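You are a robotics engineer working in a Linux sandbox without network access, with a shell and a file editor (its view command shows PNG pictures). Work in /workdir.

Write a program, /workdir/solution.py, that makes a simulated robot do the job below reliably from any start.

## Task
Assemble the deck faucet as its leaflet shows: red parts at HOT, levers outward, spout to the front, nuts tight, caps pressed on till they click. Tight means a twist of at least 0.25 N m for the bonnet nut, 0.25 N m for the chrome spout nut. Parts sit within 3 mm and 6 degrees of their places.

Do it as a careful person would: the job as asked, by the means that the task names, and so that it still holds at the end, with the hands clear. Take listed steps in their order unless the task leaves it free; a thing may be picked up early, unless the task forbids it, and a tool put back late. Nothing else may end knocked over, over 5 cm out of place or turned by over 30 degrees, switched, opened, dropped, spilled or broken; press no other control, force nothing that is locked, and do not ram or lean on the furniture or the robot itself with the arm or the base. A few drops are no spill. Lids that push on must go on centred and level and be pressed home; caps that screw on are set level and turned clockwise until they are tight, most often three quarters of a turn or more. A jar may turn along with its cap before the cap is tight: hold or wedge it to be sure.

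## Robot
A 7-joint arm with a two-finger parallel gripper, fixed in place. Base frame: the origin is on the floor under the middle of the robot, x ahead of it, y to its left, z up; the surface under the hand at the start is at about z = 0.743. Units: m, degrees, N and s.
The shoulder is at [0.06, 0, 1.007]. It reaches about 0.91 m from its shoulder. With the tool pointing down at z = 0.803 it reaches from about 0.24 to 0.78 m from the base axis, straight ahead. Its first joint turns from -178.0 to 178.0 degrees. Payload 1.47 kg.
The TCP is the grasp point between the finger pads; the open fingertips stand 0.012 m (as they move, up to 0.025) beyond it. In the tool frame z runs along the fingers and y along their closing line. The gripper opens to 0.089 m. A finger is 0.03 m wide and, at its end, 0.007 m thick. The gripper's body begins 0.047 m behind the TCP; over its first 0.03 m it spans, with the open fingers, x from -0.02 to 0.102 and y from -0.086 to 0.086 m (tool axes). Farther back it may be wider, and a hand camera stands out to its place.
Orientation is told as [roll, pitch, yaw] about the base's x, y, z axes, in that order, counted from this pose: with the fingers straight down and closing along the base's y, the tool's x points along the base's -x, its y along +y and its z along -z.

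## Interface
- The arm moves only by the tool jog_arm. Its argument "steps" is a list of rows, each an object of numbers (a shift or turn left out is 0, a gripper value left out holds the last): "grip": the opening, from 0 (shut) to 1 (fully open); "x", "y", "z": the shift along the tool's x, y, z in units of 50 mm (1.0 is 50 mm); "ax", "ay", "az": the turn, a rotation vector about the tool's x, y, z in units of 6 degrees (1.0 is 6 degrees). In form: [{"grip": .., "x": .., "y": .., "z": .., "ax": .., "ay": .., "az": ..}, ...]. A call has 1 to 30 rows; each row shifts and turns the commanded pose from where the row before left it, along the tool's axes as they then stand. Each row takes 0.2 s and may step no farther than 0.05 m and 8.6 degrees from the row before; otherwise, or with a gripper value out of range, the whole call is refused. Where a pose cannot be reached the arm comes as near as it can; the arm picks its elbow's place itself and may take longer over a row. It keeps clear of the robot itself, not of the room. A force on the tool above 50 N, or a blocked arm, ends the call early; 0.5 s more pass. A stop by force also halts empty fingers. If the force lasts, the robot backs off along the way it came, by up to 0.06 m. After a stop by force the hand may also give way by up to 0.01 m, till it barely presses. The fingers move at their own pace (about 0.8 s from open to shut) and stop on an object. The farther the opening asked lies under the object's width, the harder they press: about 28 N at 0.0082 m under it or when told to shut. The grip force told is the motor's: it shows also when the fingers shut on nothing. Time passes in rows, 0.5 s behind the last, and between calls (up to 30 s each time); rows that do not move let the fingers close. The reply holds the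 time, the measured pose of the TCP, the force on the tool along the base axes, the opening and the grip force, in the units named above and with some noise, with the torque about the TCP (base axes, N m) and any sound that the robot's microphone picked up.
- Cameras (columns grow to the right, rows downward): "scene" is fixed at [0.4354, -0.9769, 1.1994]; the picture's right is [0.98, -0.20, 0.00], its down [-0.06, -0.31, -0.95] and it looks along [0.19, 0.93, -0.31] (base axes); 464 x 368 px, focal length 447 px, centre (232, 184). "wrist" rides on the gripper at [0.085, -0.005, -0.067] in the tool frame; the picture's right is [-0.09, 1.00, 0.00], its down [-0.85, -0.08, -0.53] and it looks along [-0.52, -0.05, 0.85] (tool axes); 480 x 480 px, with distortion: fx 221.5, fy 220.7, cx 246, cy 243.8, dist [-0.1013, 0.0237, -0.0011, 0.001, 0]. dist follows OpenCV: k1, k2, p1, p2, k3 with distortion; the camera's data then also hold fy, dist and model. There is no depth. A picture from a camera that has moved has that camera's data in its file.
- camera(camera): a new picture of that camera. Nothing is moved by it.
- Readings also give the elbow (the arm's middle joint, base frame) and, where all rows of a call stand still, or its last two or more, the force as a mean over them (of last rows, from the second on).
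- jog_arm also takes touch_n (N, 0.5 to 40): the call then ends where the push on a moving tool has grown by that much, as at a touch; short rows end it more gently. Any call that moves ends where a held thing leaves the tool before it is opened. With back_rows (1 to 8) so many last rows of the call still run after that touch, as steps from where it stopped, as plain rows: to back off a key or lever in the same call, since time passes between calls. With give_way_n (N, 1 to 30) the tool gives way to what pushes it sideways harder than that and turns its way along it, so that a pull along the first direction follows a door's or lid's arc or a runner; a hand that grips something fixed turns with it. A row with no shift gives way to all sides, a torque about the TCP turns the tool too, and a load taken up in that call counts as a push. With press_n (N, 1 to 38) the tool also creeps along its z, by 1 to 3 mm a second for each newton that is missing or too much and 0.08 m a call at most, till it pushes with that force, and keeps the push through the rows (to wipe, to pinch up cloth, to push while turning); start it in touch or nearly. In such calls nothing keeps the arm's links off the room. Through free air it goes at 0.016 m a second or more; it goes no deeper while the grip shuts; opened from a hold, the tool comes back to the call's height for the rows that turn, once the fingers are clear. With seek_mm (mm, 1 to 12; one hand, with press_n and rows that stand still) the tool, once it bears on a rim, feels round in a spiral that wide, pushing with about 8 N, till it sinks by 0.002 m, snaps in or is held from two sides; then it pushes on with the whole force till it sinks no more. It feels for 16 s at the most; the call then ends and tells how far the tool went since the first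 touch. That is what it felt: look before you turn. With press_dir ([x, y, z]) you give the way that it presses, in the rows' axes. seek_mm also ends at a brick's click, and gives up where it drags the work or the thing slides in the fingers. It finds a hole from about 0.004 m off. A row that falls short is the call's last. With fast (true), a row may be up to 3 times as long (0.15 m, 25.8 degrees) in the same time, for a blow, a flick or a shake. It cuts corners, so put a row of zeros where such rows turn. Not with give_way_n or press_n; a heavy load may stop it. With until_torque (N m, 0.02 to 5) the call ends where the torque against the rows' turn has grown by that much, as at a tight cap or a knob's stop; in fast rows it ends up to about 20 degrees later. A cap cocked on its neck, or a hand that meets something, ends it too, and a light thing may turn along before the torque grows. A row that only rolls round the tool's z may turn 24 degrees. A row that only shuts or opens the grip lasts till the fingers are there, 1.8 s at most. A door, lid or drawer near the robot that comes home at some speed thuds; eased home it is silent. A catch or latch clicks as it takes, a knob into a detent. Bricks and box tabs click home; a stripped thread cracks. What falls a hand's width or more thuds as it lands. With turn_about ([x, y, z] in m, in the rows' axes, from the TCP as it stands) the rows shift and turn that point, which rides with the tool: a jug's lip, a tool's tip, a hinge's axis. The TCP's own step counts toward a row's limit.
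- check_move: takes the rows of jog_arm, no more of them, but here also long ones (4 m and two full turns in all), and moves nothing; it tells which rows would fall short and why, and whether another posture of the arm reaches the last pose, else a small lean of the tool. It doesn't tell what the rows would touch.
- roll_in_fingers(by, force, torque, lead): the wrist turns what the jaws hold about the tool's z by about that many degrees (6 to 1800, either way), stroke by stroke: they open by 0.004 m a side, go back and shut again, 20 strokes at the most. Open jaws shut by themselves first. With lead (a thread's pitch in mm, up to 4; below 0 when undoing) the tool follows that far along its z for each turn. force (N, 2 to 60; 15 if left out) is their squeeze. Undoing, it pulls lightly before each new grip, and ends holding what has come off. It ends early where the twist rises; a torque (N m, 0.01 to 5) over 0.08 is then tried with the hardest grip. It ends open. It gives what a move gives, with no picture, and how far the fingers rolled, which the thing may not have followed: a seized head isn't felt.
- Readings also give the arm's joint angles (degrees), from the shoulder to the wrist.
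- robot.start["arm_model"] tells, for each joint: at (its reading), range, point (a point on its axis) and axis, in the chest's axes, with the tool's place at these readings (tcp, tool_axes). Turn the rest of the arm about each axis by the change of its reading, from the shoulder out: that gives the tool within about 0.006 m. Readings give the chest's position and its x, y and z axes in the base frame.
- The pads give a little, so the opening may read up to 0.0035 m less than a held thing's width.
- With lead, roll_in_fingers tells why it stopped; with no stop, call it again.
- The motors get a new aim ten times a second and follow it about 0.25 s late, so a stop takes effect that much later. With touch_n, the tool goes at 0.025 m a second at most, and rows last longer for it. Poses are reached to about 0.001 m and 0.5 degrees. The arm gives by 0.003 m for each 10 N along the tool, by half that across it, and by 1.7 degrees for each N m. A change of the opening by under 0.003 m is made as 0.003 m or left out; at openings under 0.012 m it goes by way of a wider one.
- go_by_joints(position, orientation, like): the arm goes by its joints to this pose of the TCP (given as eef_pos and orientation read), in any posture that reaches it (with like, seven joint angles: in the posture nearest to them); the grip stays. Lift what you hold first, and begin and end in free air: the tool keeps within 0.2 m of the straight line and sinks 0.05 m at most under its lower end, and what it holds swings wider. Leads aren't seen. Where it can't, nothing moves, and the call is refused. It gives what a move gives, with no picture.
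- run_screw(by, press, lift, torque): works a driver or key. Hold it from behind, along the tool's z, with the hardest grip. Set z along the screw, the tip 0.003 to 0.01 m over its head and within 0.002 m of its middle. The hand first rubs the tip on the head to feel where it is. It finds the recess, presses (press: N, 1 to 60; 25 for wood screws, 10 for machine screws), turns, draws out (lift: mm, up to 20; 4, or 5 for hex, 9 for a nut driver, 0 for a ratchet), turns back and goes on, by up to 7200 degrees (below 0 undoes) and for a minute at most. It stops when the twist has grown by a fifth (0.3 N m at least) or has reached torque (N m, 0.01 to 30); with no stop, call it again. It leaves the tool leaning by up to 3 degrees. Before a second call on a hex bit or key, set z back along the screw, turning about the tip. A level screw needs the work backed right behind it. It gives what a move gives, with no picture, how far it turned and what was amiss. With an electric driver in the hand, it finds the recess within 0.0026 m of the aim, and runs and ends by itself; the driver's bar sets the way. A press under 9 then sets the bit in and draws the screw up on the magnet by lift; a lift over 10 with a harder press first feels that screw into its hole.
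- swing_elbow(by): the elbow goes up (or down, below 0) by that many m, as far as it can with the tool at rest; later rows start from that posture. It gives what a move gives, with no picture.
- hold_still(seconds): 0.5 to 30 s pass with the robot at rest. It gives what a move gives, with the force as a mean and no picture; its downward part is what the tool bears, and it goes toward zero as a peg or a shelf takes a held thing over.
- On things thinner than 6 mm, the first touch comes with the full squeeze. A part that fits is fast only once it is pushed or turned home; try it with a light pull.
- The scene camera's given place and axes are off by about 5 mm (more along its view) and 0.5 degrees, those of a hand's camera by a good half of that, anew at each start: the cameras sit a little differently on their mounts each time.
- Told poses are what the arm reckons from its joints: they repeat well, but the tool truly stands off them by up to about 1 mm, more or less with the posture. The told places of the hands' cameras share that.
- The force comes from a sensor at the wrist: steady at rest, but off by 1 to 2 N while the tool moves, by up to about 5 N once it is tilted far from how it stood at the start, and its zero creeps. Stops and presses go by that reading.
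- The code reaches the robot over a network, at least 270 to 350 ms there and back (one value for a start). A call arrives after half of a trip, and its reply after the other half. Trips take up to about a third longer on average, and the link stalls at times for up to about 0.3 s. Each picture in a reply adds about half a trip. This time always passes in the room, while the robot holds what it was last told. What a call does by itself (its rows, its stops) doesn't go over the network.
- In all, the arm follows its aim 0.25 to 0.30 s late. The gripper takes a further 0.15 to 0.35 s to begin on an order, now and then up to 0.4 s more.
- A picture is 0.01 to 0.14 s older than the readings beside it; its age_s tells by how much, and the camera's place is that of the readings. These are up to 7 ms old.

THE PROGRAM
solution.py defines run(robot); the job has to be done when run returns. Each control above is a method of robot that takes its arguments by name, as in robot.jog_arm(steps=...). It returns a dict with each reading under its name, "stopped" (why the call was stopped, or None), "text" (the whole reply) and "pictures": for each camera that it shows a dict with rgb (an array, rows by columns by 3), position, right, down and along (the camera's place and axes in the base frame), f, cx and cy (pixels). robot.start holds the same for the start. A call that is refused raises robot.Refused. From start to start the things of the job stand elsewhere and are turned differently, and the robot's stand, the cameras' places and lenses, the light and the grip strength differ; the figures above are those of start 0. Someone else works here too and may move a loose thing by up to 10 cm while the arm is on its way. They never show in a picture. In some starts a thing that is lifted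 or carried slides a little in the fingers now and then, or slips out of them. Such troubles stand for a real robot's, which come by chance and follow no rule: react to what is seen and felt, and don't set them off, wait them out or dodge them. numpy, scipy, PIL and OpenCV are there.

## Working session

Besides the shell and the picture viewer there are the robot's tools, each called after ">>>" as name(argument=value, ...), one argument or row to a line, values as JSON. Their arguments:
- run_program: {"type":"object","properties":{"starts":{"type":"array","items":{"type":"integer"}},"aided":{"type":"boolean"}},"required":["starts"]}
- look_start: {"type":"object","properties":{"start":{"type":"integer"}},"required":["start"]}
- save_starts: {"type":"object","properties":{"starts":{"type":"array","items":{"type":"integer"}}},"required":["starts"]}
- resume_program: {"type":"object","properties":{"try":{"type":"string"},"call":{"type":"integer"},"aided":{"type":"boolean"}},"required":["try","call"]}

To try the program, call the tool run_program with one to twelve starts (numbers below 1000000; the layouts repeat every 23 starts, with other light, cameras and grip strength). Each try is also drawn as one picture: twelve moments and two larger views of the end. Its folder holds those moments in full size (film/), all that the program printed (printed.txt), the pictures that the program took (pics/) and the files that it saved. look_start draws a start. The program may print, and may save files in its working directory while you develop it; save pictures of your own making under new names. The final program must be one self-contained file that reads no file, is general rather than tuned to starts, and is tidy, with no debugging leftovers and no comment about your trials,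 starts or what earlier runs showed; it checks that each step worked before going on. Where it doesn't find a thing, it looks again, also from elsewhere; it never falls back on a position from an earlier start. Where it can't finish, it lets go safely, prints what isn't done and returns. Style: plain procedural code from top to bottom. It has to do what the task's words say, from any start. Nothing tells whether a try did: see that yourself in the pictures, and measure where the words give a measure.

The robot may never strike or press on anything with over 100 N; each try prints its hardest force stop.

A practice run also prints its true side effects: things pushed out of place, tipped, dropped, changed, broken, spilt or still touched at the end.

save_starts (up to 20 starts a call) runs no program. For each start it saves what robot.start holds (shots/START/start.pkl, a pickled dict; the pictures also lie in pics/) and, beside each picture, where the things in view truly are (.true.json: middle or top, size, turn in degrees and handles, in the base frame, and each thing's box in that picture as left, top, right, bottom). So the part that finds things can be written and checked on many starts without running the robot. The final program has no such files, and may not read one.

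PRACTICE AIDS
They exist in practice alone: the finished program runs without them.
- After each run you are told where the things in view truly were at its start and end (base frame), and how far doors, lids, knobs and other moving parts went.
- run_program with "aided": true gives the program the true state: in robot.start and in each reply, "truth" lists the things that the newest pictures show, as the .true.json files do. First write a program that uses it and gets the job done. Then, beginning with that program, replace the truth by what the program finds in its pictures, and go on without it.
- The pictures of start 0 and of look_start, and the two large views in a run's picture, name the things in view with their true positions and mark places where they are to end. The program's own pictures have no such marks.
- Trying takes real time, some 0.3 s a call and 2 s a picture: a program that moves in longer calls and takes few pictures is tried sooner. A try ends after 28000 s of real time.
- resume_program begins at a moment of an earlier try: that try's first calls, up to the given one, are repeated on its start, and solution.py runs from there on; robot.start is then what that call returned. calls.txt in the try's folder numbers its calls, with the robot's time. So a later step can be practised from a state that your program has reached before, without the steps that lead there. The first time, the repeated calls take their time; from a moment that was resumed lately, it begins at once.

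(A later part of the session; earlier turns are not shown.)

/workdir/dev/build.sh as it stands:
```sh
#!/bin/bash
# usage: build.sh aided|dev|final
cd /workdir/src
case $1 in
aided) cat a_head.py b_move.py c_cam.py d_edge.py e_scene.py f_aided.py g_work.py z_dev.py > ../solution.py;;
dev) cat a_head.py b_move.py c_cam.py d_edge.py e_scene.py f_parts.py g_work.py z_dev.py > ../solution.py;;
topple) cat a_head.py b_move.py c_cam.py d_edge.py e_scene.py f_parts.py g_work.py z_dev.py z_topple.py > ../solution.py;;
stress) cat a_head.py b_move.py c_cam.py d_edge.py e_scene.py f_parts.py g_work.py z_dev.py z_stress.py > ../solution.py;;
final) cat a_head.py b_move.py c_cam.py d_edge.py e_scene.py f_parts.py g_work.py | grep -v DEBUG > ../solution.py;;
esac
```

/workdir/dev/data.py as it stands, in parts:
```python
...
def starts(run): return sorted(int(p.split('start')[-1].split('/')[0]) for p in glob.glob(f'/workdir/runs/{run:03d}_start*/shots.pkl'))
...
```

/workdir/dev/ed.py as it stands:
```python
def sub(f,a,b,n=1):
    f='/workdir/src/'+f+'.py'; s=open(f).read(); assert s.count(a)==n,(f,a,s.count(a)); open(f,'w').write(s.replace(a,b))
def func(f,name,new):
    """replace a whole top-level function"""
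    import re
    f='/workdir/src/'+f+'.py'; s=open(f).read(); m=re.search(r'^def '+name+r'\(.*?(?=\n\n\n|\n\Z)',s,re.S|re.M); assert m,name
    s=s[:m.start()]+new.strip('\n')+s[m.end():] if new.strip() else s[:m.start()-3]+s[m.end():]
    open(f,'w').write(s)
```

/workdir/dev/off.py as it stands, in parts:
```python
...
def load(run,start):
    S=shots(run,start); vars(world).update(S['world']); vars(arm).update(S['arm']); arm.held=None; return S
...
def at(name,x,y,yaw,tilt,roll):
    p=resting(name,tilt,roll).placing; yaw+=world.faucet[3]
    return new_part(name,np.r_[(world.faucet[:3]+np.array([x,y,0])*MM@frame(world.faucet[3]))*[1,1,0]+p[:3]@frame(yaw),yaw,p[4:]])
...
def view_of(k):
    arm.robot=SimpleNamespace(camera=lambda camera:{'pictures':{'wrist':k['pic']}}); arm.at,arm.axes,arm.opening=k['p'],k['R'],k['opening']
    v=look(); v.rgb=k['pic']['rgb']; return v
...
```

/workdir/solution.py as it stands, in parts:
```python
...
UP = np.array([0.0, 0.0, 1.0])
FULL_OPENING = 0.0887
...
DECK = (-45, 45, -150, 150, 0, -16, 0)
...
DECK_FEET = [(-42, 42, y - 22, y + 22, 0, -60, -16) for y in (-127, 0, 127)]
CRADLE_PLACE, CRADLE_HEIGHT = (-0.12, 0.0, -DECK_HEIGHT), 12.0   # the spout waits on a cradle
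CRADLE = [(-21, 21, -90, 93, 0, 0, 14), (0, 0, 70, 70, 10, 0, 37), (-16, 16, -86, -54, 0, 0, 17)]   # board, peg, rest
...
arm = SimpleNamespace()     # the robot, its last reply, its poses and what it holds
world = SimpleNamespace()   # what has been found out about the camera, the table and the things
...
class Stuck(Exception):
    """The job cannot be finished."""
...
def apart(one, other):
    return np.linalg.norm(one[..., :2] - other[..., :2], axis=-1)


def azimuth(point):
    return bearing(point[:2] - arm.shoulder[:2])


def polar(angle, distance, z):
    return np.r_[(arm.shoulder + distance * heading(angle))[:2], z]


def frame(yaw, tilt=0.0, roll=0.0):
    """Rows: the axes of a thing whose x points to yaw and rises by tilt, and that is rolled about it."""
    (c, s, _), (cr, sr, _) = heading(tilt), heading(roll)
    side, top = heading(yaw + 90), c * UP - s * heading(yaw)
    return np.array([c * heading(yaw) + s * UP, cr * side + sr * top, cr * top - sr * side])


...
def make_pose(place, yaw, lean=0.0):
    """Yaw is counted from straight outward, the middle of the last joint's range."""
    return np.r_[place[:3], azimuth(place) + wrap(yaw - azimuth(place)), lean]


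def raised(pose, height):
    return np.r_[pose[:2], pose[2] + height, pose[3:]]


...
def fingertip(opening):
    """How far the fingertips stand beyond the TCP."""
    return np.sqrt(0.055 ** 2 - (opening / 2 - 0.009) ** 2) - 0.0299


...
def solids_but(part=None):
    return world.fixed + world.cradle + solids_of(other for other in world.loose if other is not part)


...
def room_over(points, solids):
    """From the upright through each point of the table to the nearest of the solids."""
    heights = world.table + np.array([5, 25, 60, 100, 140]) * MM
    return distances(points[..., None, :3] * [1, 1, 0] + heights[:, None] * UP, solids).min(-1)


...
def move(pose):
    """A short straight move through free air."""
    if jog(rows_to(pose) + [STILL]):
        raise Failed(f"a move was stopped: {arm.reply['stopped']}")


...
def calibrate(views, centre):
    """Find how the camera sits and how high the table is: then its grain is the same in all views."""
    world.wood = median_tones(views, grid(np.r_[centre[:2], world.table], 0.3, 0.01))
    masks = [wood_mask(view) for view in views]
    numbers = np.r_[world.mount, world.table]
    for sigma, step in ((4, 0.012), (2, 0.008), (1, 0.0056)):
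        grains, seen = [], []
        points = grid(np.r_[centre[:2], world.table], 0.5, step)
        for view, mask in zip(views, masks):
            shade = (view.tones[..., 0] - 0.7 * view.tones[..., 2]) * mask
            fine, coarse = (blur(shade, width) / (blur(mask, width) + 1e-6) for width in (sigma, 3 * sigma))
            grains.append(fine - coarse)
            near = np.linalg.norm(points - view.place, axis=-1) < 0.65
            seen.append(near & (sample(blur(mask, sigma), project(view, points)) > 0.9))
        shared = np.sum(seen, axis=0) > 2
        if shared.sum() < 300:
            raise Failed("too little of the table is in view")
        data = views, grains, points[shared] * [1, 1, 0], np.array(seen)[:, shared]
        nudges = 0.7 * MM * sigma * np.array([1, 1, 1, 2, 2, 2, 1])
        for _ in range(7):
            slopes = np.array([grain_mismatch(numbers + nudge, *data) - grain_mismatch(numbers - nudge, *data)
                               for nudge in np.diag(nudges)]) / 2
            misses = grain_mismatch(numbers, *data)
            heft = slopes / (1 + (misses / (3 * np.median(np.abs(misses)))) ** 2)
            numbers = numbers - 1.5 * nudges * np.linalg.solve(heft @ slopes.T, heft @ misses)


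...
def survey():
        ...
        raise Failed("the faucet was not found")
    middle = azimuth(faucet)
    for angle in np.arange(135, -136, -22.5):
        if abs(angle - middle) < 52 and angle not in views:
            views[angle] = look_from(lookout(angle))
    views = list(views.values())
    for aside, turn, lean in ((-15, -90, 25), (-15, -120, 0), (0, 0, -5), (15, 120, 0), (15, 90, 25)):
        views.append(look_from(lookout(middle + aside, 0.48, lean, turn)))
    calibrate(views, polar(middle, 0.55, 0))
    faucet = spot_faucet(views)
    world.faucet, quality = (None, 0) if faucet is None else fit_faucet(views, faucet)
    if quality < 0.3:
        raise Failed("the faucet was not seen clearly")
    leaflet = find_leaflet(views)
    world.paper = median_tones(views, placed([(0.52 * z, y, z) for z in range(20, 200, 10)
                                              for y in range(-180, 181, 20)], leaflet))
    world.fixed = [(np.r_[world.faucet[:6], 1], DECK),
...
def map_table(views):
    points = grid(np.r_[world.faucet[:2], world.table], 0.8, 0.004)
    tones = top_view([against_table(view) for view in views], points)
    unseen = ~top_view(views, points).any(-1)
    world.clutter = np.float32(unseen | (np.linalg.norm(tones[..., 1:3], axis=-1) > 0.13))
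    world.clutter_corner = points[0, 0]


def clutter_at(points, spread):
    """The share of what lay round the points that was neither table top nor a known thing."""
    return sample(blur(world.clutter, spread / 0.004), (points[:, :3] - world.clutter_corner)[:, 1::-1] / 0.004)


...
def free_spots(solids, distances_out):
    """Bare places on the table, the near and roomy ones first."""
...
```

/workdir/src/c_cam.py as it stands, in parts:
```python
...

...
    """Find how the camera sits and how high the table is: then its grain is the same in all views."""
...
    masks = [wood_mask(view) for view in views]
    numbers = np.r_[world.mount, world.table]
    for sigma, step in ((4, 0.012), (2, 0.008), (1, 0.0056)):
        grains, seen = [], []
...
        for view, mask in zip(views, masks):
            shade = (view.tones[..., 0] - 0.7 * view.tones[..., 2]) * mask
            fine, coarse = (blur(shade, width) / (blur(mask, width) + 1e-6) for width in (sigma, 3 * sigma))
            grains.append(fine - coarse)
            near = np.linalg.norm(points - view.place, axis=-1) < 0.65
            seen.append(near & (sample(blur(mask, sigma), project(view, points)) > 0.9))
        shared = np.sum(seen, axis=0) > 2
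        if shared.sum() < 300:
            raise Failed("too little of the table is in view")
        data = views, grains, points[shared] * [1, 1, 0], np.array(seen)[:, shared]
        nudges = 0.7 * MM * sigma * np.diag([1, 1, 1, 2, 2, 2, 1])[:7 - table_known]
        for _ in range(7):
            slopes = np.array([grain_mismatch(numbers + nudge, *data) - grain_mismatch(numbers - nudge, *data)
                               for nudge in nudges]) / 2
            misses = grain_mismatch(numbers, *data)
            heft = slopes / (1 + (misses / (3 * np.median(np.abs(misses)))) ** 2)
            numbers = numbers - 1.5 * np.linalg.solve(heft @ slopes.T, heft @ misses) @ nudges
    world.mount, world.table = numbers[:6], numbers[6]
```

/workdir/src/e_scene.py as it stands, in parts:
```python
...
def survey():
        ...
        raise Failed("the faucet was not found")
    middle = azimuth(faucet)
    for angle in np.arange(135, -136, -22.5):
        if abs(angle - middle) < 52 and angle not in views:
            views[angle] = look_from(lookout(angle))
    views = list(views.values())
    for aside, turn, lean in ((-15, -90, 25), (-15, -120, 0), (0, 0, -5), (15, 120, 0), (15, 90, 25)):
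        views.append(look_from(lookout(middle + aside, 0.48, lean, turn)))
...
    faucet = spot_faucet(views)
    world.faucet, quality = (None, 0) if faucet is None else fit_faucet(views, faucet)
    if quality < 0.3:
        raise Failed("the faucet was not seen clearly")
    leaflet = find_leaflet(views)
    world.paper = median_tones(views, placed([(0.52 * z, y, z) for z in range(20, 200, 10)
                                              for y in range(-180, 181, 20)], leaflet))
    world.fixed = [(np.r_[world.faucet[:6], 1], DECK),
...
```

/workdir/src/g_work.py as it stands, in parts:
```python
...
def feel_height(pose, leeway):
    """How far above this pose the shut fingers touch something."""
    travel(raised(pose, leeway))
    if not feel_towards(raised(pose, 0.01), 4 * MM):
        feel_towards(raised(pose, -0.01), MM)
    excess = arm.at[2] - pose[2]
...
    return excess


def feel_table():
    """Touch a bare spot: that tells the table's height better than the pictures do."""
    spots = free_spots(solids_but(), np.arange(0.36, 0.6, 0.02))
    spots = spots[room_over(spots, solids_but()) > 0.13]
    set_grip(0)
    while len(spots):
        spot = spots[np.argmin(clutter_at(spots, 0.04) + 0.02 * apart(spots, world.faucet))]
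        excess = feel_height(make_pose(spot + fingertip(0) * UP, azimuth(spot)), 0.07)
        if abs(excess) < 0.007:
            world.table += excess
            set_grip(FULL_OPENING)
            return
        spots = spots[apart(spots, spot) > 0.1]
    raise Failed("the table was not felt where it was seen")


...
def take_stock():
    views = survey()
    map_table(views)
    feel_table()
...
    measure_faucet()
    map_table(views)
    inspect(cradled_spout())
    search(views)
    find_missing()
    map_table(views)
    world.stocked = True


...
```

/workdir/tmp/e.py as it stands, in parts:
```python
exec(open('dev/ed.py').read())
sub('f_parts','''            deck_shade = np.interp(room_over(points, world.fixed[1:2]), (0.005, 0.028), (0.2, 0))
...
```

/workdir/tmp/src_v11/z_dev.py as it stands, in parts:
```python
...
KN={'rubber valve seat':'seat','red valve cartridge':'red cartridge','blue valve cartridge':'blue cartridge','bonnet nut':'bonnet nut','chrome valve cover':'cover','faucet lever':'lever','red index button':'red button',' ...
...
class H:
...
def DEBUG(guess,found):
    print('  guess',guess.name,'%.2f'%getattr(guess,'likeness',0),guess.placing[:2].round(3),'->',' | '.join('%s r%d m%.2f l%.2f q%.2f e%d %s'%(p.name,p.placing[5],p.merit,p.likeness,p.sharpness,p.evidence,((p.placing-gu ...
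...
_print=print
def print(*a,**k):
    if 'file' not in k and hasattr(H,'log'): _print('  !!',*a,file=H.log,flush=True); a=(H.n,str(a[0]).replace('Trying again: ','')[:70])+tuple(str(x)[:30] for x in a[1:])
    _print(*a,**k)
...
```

```bash
cd /workdir && python3 - <<'E'
exec(open('dev/ed.py').read())
sub('g_work','''    excess = arm.at[2] - pose[2]
    move(raised(arm.pose, 0.03))
''','''    excess = arm.at[2] - pose[2]
    move(raised(pose, leeway + 0.01))
''')
sub('g_work','''            world.table += excess
            return
''','''            world.table += excess
            set_grip(FULL_OPENING)
            return
''')
sub('g_work','calibrate(views, polar(azimuth(world.faucet), 0.55, 0), table_known=True)','calibrate(views, azimuth(world.faucet), table_known=True)')
sub('e_scene','calibrate(views, polar(middle, 0.55, 0))','calibrate(views, middle)')
sub('c_cam','def calibrate(views, centre, table_known=False):','def calibrate(views, angle, table_known=False):')
sub('c_cam','np.r_[centre[:2], world.table]','polar(angle, 0.55, world.table)',2)
E
dev/build.sh final; diff tmp/final_4.py solution.py; cp tmp/final_4.py solution.py
cat > dev/tab3.py <<'E'
exec(open('/workdir/dev/off.py').read())
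cv2.setNumThreads(1)
def one(a):
    global feel_height,set_grip
    run,s=a
    try: D=load(run,s)
    except Exception: return
    if not any('survey' in k['tag'] for k in D['shots']): return
    T=np.array([t['centre'] for k in D['shots'][:12] for t in k['truth'] or [] if t['name'] in KN])
    if not len(T): return
    K=[k for k in D['shots'] if 'survey' in k['tag']]; far=[view_of(k) for k in K]; arm.pose=K[-1]['pose']
    world.fixed=[(world.fixed[0][0],DECK)]+world.fixed[1:7]+[(world.fixed[0][0],f) for f in DECK_FEET]; world.loose=[]
    cr=np.r_[world.faucet[:3]+CRADLE_PLACE@frame(world.faucet[3]),world.faucet[3:]]; world.cradle=[(cr,b) for b in CRADLE]
    map_table(far); P=[]
    set_grip=lambda o:0
    def feel_height(pose,l): P.append(pose); return 1
    try: feel_table()
    except Failed: pass
    return (run,s,s%23,len(P),)+tuple(int(1000*apart(T,p).min()) for p in P[:3])+(int(1000*apart(P[0],arm.shoulder)),int(1000*apart(P[0],world.faucet)))
if __name__=='__main__':
    from multiprocessing import Pool
    L=[(r,s) for r in map(int,sys.argv[1:]) for s in starts(r)]
    with Pool(2) as p: R=[r for r in p.map(one,L,1) if r is not None]
    print([r for r in R if len(r)<9]); R=np.array([r for r in R if len(r)==9]); print(len(R),len(set(R[:,2])),R[:,3:].min(0),np.median(R[:,3:],0),R[:,3:].max(0))
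E
OMP_NUM_THREADS=1 OPENBLAS_NUM_THREADS=1 timeout 560 python3 dev/tab3.py 29 30 31 36 55 70 2>&1 | tail
```

```text
503c503
< def calibrate(views, centre):
---
> def calibrate(views, angle, table_known=False):
505c505
<     world.wood = median_tones(views, grid(np.r_[centre[:2], world.table], 0.3, 0.01))
---
>     world.wood = median_tones(views, grid(polar(angle, 0.55, world.table), 0.3, 0.01))
510c510
<         points = grid(np.r_[centre[:2], world.table], 0.5, step)
---
>         points = grid(polar(angle, 0.55, world.table), 0.5, step)
521c521
<         nudges = 0.7 * MM * sigma * np.array([1, 1, 1, 2, 2, 2, 1])
---
>         nudges = 0.7 * MM * sigma * np.diag([1, 1, 1, 2, 2, 2, 1])[:7 - table_known]
524c524
<                                for nudge in np.diag(nudges)]) / 2
---
>                                for nudge in nudges]) / 2
527c527,528
<             numbers = numbers - 1.5 * nudges * np.linalg.solve(heft @ slopes.T, heft @ misses)
---
>             numbers = numbers - 1.5 * np.linalg.solve(heft @ slopes.T, heft @ misses) @ nudges
>     world.mount, world.table = numbers[:6], numbers[6]
678c679
<     calibrate(views, polar(middle, 0.55, 0))
---
>     calibrate(views, middle)
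1284a1286,1311
> def feel_height(pose, leeway):
>     """How far above this pose the shut fingers touch something."""
>     travel(raised(pose, leeway))
>     if not feel_towards(raised(pose, 0.01), 4 * MM):
>         feel_towards(raised(pose, -0.01), MM)
>     excess = arm.at[2] - pose[2]
>     move(raised(pose, leeway + 0.01))
>     return excess
> 
> 
> def feel_table():
>     """Touch a bare spot: that tells the table's height better than the pictures do."""
>     spots = free_spots(solids_but(), np.arange(0.36, 0.6, 0.02))
>     spots = spots[room_over(spots, solids_but()) > 0.13]
>     set_grip(0)
>     while len(spots):
>         spot = spots[np.argmin(clutter_at(spots, 0.04) + 0.02 * apart(spots, world.faucet))]
>         excess = feel_height(make_pose(spot + fingertip(0) * UP, azimuth(spot)), 0.07)
>         if abs(excess) < 0.007:
>             world.table += excess
>             set_grip(FULL_OPENING)
>             return
>         spots = spots[apart(spots, spot) > 0.1]
>     raise Failed("the table was not felt where it was seen")
> 
> 
1298,1303c1325
<     excess = []
<     for pose in poses:
<         travel(raised(pose, 0.02))
<         feel_towards(raised(pose, -0.004), MM)
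<         excess.append(arm.at[2] - pose[2])
<         move(raised(pose, 0.03))
---
>     excess = [feel_height(pose, 0.02) for pose in poses]
1515a1538,1540
>     map_table(views)
>     feel_table()
>     calibrate(views, azimuth(world.faucet), table_known=True)
[]
58 23 [  4 105 102 104 359 270] [ 13. 141. 136. 141. 360. 296.] [ 16 190 167 194 580 430]
```

```bash
cd /workdir && dev/build.sh dev && cat >> solution.py <<'E'

_ft=feel_table
def true_table():
    z=np.array(list({(t['name'],tuple(np.round(t['centre'][:2],2))):t['centre'][2]-t['size'][2]/2 for t in H.alltruth if t['name'] in KN and t['name']!='swing spout'}.values()))
    return z[abs(z-np.median(z))<0.002].mean()
def feel_table():
    H.seen=world.table; _ft(); H.r=apart(arm.pose,arm.shoulder)
def cradled_spout():
    z=true_table()
    spots=free_spots(solids_but(),np.arange(0.56,0.66,0.02)); spots=spots[room_over(spots,solids_but())>0.13]
    spot=spots[np.argmin(clutter_at(spots,0.04)+0.02*apart(spots,world.faucet))]
    set_grip(0); e=feel_height(make_pose(spot+fingertip(0)*UP,azimuth(spot)),0.07)
    _print('seen %.1f felt %.1f (r %.2f) far %.1f faucet %.1f size %.2f'%((H.seen-z)*1e3,(world.table-z)*1e3,H.r,(world.table+e-z)*1e3,(world.faucet[2]-.06-z)*1e3,world.faucet[6]))
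    raise Stuck('end of test')
E
```

```text
(no output)
```

>>> run_program(
  starts=[534,511,82,88,87,71],
  aided=true,
)

```text
start 534: the program ran to its end; ended at 132 s after 51 calls; force stops 0; side effects: none; picture: runs/083_start534/film.png
truly, at the start (base frame, m): rubber valve seat middle [0.501, 0.026, 0.748], turned -92.0 degrees; red valve cartridge middle [0.625, -0.367, 0.767], turned -74.0 degrees; chrome valve cover middle [0.734, 0.037, 0.756], turned -97.0 degrees; faucet lever middle [0.782, 0.216, 0.748], turned -10.0 degrees; white bearing ring middle [0.58, -0.031, 0.744], turned -92.0 degrees; rubber valve seat middle [0.572, -0.3, 0.748], turned -119.0 degrees; blue valve cartridge middle [0.65, 0.118, 0.767], turned -126.0 degrees; chrome valve cover middle [0.672, -0.46, 0.756], turned -141.0 degrees; faucet lever middle [0.619, -0.626, 0.748], turned 17.0 degrees; white bearing ring middle [0.467, -0.254, 0.744], turned -76.0 degrees; swing spout middle [0.521, -0.162, 0.775], turned -16.0 degrees; bonnet nut middle [0.678, 0.018, 0.747], turned -114.0 degrees; red index button middle [0.481, -0.406, 0.746], turned -74.0 degrees; bonnet nut middle [0.586, -0.421, 0.747], turned -83.0 degrees; blue index button middle [0.47, 0.081, 0.746], turned -138.0 degrees; chrome spout nut middle [0.755, 0.162, 0.746], turned -83.0 degrees
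truly, at the end (base frame, m): rubber valve seat middle [0.501, 0.026, 0.748], turned -92.0 degrees; red valve cartridge middle [0.625, -0.367, 0.767], turned -74.0 degrees; chrome valve cover middle [0.734, 0.037, 0.756], turned -97.0 degrees; faucet lever middle [0.782, 0.216, 0.748], turned -10.0 degrees; white bearing ring middle [0.58, -0.031, 0.744], turned -92.0 degrees; rubber valve seat middle [0.572, -0.3, 0.748], turned -119.0 degrees; blue valve cartridge middle [0.65, 0.118, 0.767], turned -126.0 degrees; chrome valve cover middle [0.672, -0.46, 0.756], turned -141.0 degrees; faucet lever middle [0.619, -0.626, 0.748], turned 17.0 degrees; white bearing ring middle [0.467, -0.254, 0.744], turned -76.0 degrees; swing spout middle [0.521, -0.162, 0.775], turned -16.0 degrees; bonnet nut middle [0.678, 0.018, 0.747], turned -114.0 degrees; red index button middle [0.481, -0.406, 0.746], turned -74.0 degrees; bonnet nut middle [0.586, -0.421, 0.747], turned -83.0 degrees; blue index button middle [0.47, 0.081, 0.746], turned -138.0 degrees; chrome spout nut middle [0.755, 0.162, 0.746], turned -83.0 degrees
seen 4.0 felt -0.1 (r 0.44) far 0.1 faucet -0.2 size 1.00
47 Stopped: end of test. Not done: seat at HOT, seat at COLD, red

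start 511: the program ran to its end; ended at 122 s after 51 calls; force stops 0; side effects: none; picture: runs/083_start511/film.png
truly, at the start (base frame, m): rubber valve seat middle [0.501, 0.026, 0.748], turned -92.0 degrees; red valve cartridge middle [0.625, -0.367, 0.767], turned -74.0 degrees; chrome valve cover middle [0.734, 0.037, 0.756], turned -97.0 degrees; faucet lever middle [0.782, 0.216, 0.748], turned -10.0 degrees; white bearing ring middle [0.58, -0.031, 0.744], turned -92.0 degrees; rubber valve seat middle [0.572, -0.3, 0.748], turned -119.0 degrees; blue valve cartridge middle [0.65, 0.118, 0.767], turned -126.0 degrees; chrome valve cover middle [0.672, -0.46, 0.756], turned -141.0 degrees; faucet lever middle [0.619, -0.626, 0.748], turned 17.0 degrees; white bearing ring middle [0.467, -0.254, 0.744], turned -76.0 degrees; swing spout middle [0.521, -0.162, 0.775], turned -16.0 degrees; bonnet nut middle [0.678, 0.018, 0.747], turned -114.0 degrees; red index button middle [0.481, -0.406, 0.746], turned -74.0 degrees; bonnet nut middle [0.586, -0.421, 0.747], turned -83.0 degrees; blue index button middle [0.47, 0.081, 0.746], turned -138.0 degrees; chrome spout nut middle [0.755, 0.162, 0.746], turned -83.0 degrees
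truly, at the end (base frame, m): rubber valve seat middle [0.501, 0.026, 0.748], turned -92.0 degrees; red valve cartridge middle [0.625, -0.367, 0.767], turned -74.0 degrees; chrome valve cover middle [0.734, 0.037, 0.756], turned -97.0 degrees; faucet lever middle [0.782, 0.216, 0.748], turned -10.0 degrees; white bearing ring middle [0.58, -0.031, 0.744], turned -92.0 degrees; rubber valve seat middle [0.572, -0.3, 0.748], turned -119.0 degrees; blue valve cartridge middle [0.65, 0.118, 0.767], turned -126.0 degrees; chrome valve cover middle [0.672, -0.46, 0.756], turned -141.0 degrees; faucet lever middle [0.619, -0.626, 0.748], turned 17.0 degrees; white bearing ring middle [0.467, -0.254, 0.744], turned -76.0 degrees; swing spout middle [0.521, -0.162, 0.775], turned -16.0 degrees; bonnet nut middle [0.678, 0.018, 0.747], turned -114.0 degrees; red index button middle [0.481, -0.406, 0.746], turned -74.0 degrees; bonnet nut middle [0.586, -0.421, 0.747], turned -83.0 degrees; blue index button middle [0.47, 0.081, 0.746], turned -138.0 degrees; chrome spout nut middle [0.755, 0.162, 0.746], turned -83.0 degrees
seen -0.0 felt 0.6 (r 0.36) far 0.9 faucet 0.3 size 1.01
47 Stopped: end of test. Not done: seat at HOT, seat at COLD, red

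start 82: the program ran to its end; ended at 122 s after 49 calls; force stops 0; side effects: none; picture: runs/083_start82/film.png
truly, at the start (base frame, m): rubber valve seat middle [0.543, -0.271, 0.746], turned -73.0 degrees; red valve cartridge middle [0.583, -0.357, 0.766], turned -83.0 degrees; chrome valve cover middle [0.719, -0.001, 0.755], turned -82.0 degrees; faucet lever middle [0.597, 0.248, 0.746], turned -4.0 degrees; white bearing ring middle [0.423, -0.1, 0.742], turned -107.0 degrees; rubber valve seat middle [0.638, 0.036, 0.746], turned -87.0 degrees; blue valve cartridge middle [0.507, 0.127, 0.766], turned -88.0 degrees; chrome valve cover middle [0.735, -0.46, 0.755], turned -112.0 degrees; faucet lever middle [0.54, -0.501, 0.746], turned 10.0 degrees; white bearing ring middle [0.466, -0.326, 0.742], turned -88.0 degrees; swing spout middle [0.504, -0.136, 0.775], turned -3.0 degrees; bonnet nut middle [0.368, -0.274, 0.746], turned -94.0 degrees; red index button middle [0.412, -0.351, 0.745], turned -66.0 degrees; bonnet nut middle [0.602, -0.444, 0.746], turned -93.0 degrees; blue index button middle [0.641, 0.164, 0.745], turned -69.0 degrees; chrome spout nut middle [0.801, 0.114, 0.744], turned -97.0 degrees
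truly, at the end (base frame, m): rubber valve seat middle [0.543, -0.271, 0.746], turned -73.0 degrees; red valve cartridge middle [0.583, -0.357, 0.766], turned -83.0 degrees; chrome valve cover middle [0.719, -0.001, 0.755], turned -82.0 degrees; faucet lever middle [0.597, 0.248, 0.746], turned -4.0 degrees; white bearing ring middle [0.423, -0.1, 0.742], turned -107.0 degrees; rubber valve seat middle [0.638, 0.036, 0.746], turned -87.0 degrees; blue valve cartridge middle [0.507, 0.127, 0.766], turned -88.0 degrees; chrome valve cover middle [0.735, -0.46, 0.755], turned -112.0 degrees; faucet lever middle [0.54, -0.501, 0.746], turned 10.0 degrees; white bearing ring middle [0.466, -0.326, 0.742], turned -88.0 degrees; swing spout middle [0.504, -0.136, 0.775], turned -3.0 degrees; bonnet nut middle [0.368, -0.274, 0.746], turned -94.0 degrees; red index button middle [0.412, -0.351, 0.745], turned -66.0 degrees; bonnet nut middle [0.602, -0.444, 0.746], turned -93.0 degrees; blue index button middle [0.641, 0.164, 0.745], turned -69.0 degrees; chrome spout nut middle [0.801, 0.114, 0.744], turned -97.0 degrees
seen 2.3 felt 0.7 (r 0.40) far 1.2 faucet 1.7 size 1.04
45 Stopped: end of test. Not done: seat at HOT, seat at COLD, red

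start 88: the program ran to its end; ended at 124 s after 49 calls; force stops 0; side effects: none; picture: runs/083_start88/film.png
truly, at the start (base frame, m): rubber valve seat middle [0.578, 0.119, 0.749], turned -106.0 degrees; red valve cartridge middle [0.724, 0.248, 0.769], turned -89.0 degrees; chrome valve cover middle [0.754, 0.139, 0.758], turned -92.0 degrees; faucet lever middle [0.66, 0.341, 0.749], turned -28.0 degrees; white bearing ring middle [0.477, 0.07, 0.745], turned -135.0 degrees; rubber valve seat middle [0.514, -0.297, 0.749], turned -101.0 degrees; blue valve cartridge middle [0.671, -0.252, 0.769], turned -127.0 degrees; chrome valve cover middle [0.834, -0.308, 0.758], turned -115.0 degrees; faucet lever middle [0.586, -0.426, 0.749], turned 27.0 degrees; white bearing ring middle [0.501, -0.23, 0.745], turned -95.0 degrees; swing spout middle [0.538, -0.063, 0.778], turned -5.0 degrees; bonnet nut middle [0.65, 0.123, 0.749], turned -85.0 degrees; red index button middle [0.434, -0.308, 0.747], turned -119.0 degrees; bonnet nut middle [0.623, -0.364, 0.749], turned -72.0 degrees; blue index button middle [0.462, 0.176, 0.747], turned -97.0 degrees; chrome spout nut middle [0.844, 0.186, 0.747], turned -111.0 degrees
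truly, at the end (base frame, m): rubber valve seat middle [0.578, 0.119, 0.749], turned -106.0 degrees; red valve cartridge middle [0.724, 0.248, 0.769], turned -89.0 degrees; chrome valve cover middle [0.754, 0.139, 0.758], turned -92.0 degrees; faucet lever middle [0.66, 0.341, 0.749], turned -28.0 degrees; white bearing ring middle [0.477, 0.07, 0.745], turned -135.0 degrees; rubber valve seat middle [0.514, -0.297, 0.749], turned -101.0 degrees; blue valve cartridge middle [0.671, -0.252, 0.769], turned -127.0 degrees; chrome valve cover middle [0.834, -0.308, 0.758], turned -115.0 degrees; faucet lever middle [0.586, -0.426, 0.749], turned 27.0 degrees; white bearing ring middle [0.501, -0.23, 0.745], turned -95.0 degrees; swing spout middle [0.538, -0.063, 0.778], turned -5.0 degrees; bonnet nut middle [0.65, 0.123, 0.749], turned -85.0 degrees; red index button middle [0.434, -0.308, 0.747], turned -119.0 degrees; bonnet nut middle [0.623, -0.364, 0.749], turned -72.0 degrees; blue index button middle [0.462, 0.176, 0.747], turned -97.0 degrees; black dome cap middle [0.755, -0.226, 0.749], turned -118.0 degrees
seen -2.3 felt -0.2 (r 0.36) far -0.5 faucet 0.7 size 1.05
45 Stopped: end of test. Not done: seat at HOT, seat at COLD, red

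start 87: the program ran to its end; ended at 122 s after 49 calls; force stops 0; side effects: none; picture: runs/083_start87/film.png
truly, at the start (base frame, m): rubber valve seat middle [0.537, 0.368, 0.748], turned -104.0 degrees; red valve cartridge middle [0.593, 0.451, 0.766], turned -45.0 degrees; chrome valve cover middle [0.693, 0.331, 0.756], turned -90.0 degrees; faucet lever middle [0.631, 0.549, 0.748], turned -30.0 degrees; white bearing ring middle [0.595, 0.169, 0.744], turned -69.0 degrees; rubber valve seat middle [0.596, -0.121, 0.748], turned -96.0 degrees; blue valve cartridge middle [0.72, -0.042, 0.766], turned -90.0 degrees; chrome valve cover middle [0.814, -0.144, 0.756], turned -40.0 degrees; faucet lever middle [0.6, -0.318, 0.748], turned 42.0 degrees; white bearing ring middle [0.675, -0.052, 0.744], turned -50.0 degrees; swing spout middle [0.541, 0.109, 0.774], turned 8.0 degrees; bonnet nut middle [0.617, 0.363, 0.748], turned -77.0 degrees; red index button middle [0.546, -0.208, 0.747], turned -91.0 degrees; bonnet nut middle [0.676, -0.206, 0.748], turned -58.0 degrees; blue index button middle [0.603, 0.277, 0.747], turned -59.0 degrees; chrome spout nut middle [0.65, 0.468, 0.746], turned -70.0 degrees
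truly, at the end (base frame, m): rubber valve seat middle [0.537, 0.368, 0.748], turned -104.0 degrees; red valve cartridge middle [0.593, 0.451, 0.766], turned -45.0 degrees; chrome valve cover middle [0.693, 0.331, 0.756], turned -90.0 degrees; faucet lever middle [0.631, 0.549, 0.748], turned -30.0 degrees; white bearing ring middle [0.595, 0.169, 0.744], turned -69.0 degrees; rubber valve seat middle [0.596, -0.121, 0.748], turned -96.0 degrees; blue valve cartridge middle [0.72, -0.042, 0.766], turned -90.0 degrees; chrome valve cover middle [0.814, -0.144, 0.756], turned -40.0 degrees; faucet lever middle [0.6, -0.318, 0.748], turned 42.0 degrees; white bearing ring middle [0.675, -0.052, 0.744], turned -50.0 degrees; swing spout middle [0.541, 0.109, 0.774], turned 8.0 degrees; bonnet nut middle [0.617, 0.363, 0.748], turned -77.0 degrees; red index button middle [0.546, -0.208, 0.747], turned -91.0 degrees; bonnet nut middle [0.676, -0.206, 0.748], turned -58.0 degrees; blue index button middle [0.603, 0.277, 0.747], turned -59.0 degrees; chrome spout nut middle [0.65, 0.468, 0.746], turned -70.0 degrees
seen -0.6 felt -0.2 (r 0.36) far -0.2 faucet -1.0 size 0.93
45 Stopped: end of test. Not done: seat at HOT, seat at COLD, red

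start 71: the program ran to its end; ended at 127 s after 49 calls; force stops 0; side effects: none; picture: runs/083_start71/film.png
truly, at the start (base frame, m): rubber valve seat middle [0.749, -0.226, 0.739], turned 74.0 degrees; red valve cartridge middle [0.676, -0.301, 0.759], turned 122.0 degrees; chrome valve cover middle [0.598, -0.237, 0.748], turned 84.0 degrees; faucet lever middle [0.618, -0.429, 0.739], turned 159.0 degrees; white bearing ring middle [0.814, -0.204, 0.735], turned 101.0 degrees; rubber valve seat middle [0.697, 0.106, 0.739], turned 90.0 degrees; blue valve cartridge middle [0.545, 0.083, 0.759], turned 35.0 degrees; chrome valve cover middle [0.57, 0.283, 0.748], turned 79.0 degrees; faucet lever middle [0.433, 0.322, 0.739], turned 175.0 degrees; white bearing ring middle [0.771, 0.127, 0.735], turned 111.0 degrees; swing spout middle [0.763, -0.005, 0.769], turned -171.0 degrees; bonnet nut middle [0.671, -0.213, 0.738], turned 100.0 degrees; red index button middle [0.559, 0.164, 0.737], turned 87.0 degrees; bonnet nut middle [0.634, 0.205, 0.738], turned 80.0 degrees; blue index button middle [0.771, -0.348, 0.737], turned 98.0 degrees; chrome spout nut middle [0.716, 0.308, 0.737], turned 92.0 degrees
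truly, at the end (base frame, m): rubber valve seat middle [0.749, -0.226, 0.739], turned 74.0 degrees; red valve cartridge middle [0.676, -0.301, 0.759], turned 122.0 degrees; chrome valve cover middle [0.598, -0.237, 0.748], turned 84.0 degrees; faucet lever middle [0.618, -0.429, 0.739], turned 159.0 degrees; white bearing ring middle [0.814, -0.204, 0.735], turned 101.0 degrees; rubber valve seat middle [0.697, 0.106, 0.739], turned 90.0 degrees; blue valve cartridge middle [0.545, 0.083, 0.759], turned 35.0 degrees; chrome valve cover middle [0.57, 0.283, 0.748], turned 79.0 degrees; faucet lever middle [0.433, 0.322, 0.739], turned 175.0 degrees; white bearing ring middle [0.771, 0.127, 0.735], turned 111.0 degrees; swing spout middle [0.763, -0.005, 0.769], turned -171.0 degrees; bonnet nut middle [0.671, -0.213, 0.738], turned 100.0 degrees; red index button middle [0.559, 0.164, 0.737], turned 87.0 degrees; bonnet nut middle [0.634, 0.205, 0.738], turned 80.0 degrees; blue index button middle [0.771, -0.348, 0.737], turned 98.0 degrees; chrome spout nut middle [0.716, 0.308, 0.737], turned 92.0 degrees
seen 1.1 felt -0.2 (r 0.58) far 0.0 faucet 0.9 size 1.09
45 Stopped: end of test. Not done: seat at HOT, seat at COLD, red
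```

```bash
cd /workdir && cp tmp/final_4.py solution.py; d=$(ls -d runs/*_start534 | tail -1); grep feel_ $d/log.txt | cut -c1-220
```

```text
25 59.7 take_stock/feel_table/feel_table/set_grip None [0.5399, -0.0227, 1.1035] [0.0, 25.0, -92.7] F [0.0, 0.1, 0.2] Tz 0.01 o 0.0  
26 66.5 take_stock/feel_table/feel_table/feel_height/travel None [0.3404, -0.3385, 0.8385] [0.2, 0.1, 129.7] F [0.5, 0.1, 0.0] Tz 0.0 o 0.0  
27 70.8 take_stock/feel_table/feel_table/feel_height/feel_towards None [0.3411, -0.3387, 0.7772] [0.1, 0.1, 129.7] F [0.3, -0.1, 0.2] Tz 0.0 o 0.0  
28 75.0 take_stock/feel_table/feel_table/feel_height/feel_towards None [0.3408, -0.3388, 0.7641] [0.1, 0.1, 129.7] F [0.2, 0.0, 0.8] Tz 0.0 o 0.0 stopped in row 16: touch 
29 76.5 take_stock/feel_table/feel_table/feel_height/move None [0.3417, -0.338, 0.848] [0.0, 0.0, 129.7] F [0.0, -0.1, -0.2] Tz -0.01 o 0.0  
30 78.8 take_stock/feel_table/feel_table/set_grip None [0.3417, -0.3381, 0.8479] [0.0, -0.1, 129.7] F [0.1, -0.3, 0.0] Tz 0.0 o 0.0889  
44 116.3 take_stock/cradled_spout/feel_height/travel None [0.5797, 0.2076, 0.8341] [-0.1, 0.1, -158.2] F [-0.1, 0.1, -0.1] Tz 0.0 o 0.0  
45 120.7 take_stock/cradled_spout/feel_height/feel_towards None [0.5803, 0.2085, 0.7736] [-0.1, 0.1, -158.2] F [0.0, -0.2, -0.1] Tz 0.0 o 0.0  
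46 124.1 take_stock/cradled_spout/feel_height/feel_towards None [0.5802, 0.2085, 0.7643] [-0.1, 0.1, -158.2] F [-0.3, -0.1, 0.7] Tz 0.01 o 0.0 stopped in row 13: touch 
47 125.7 take_stock/cradled_spout/feel_height/move None [0.5799, 0.2085, 0.8442] [-0.1, 0.2, -158.1] F [0.0, -0.2, 0.0] Tz 0.0 o 0.0  
```

```bash
cd /workdir && dev/build.sh final && python3 -c "import solution" && cp solution.py tmp/final_5.py && cp -r src tmp/src_v12; awk 'length>120' solution.py | wc -l; grep -c "DEBUG\|pickle\|truth\|open(" solution.py; wc -l solution.py
```

```text
0
0
1576 solution.py
```

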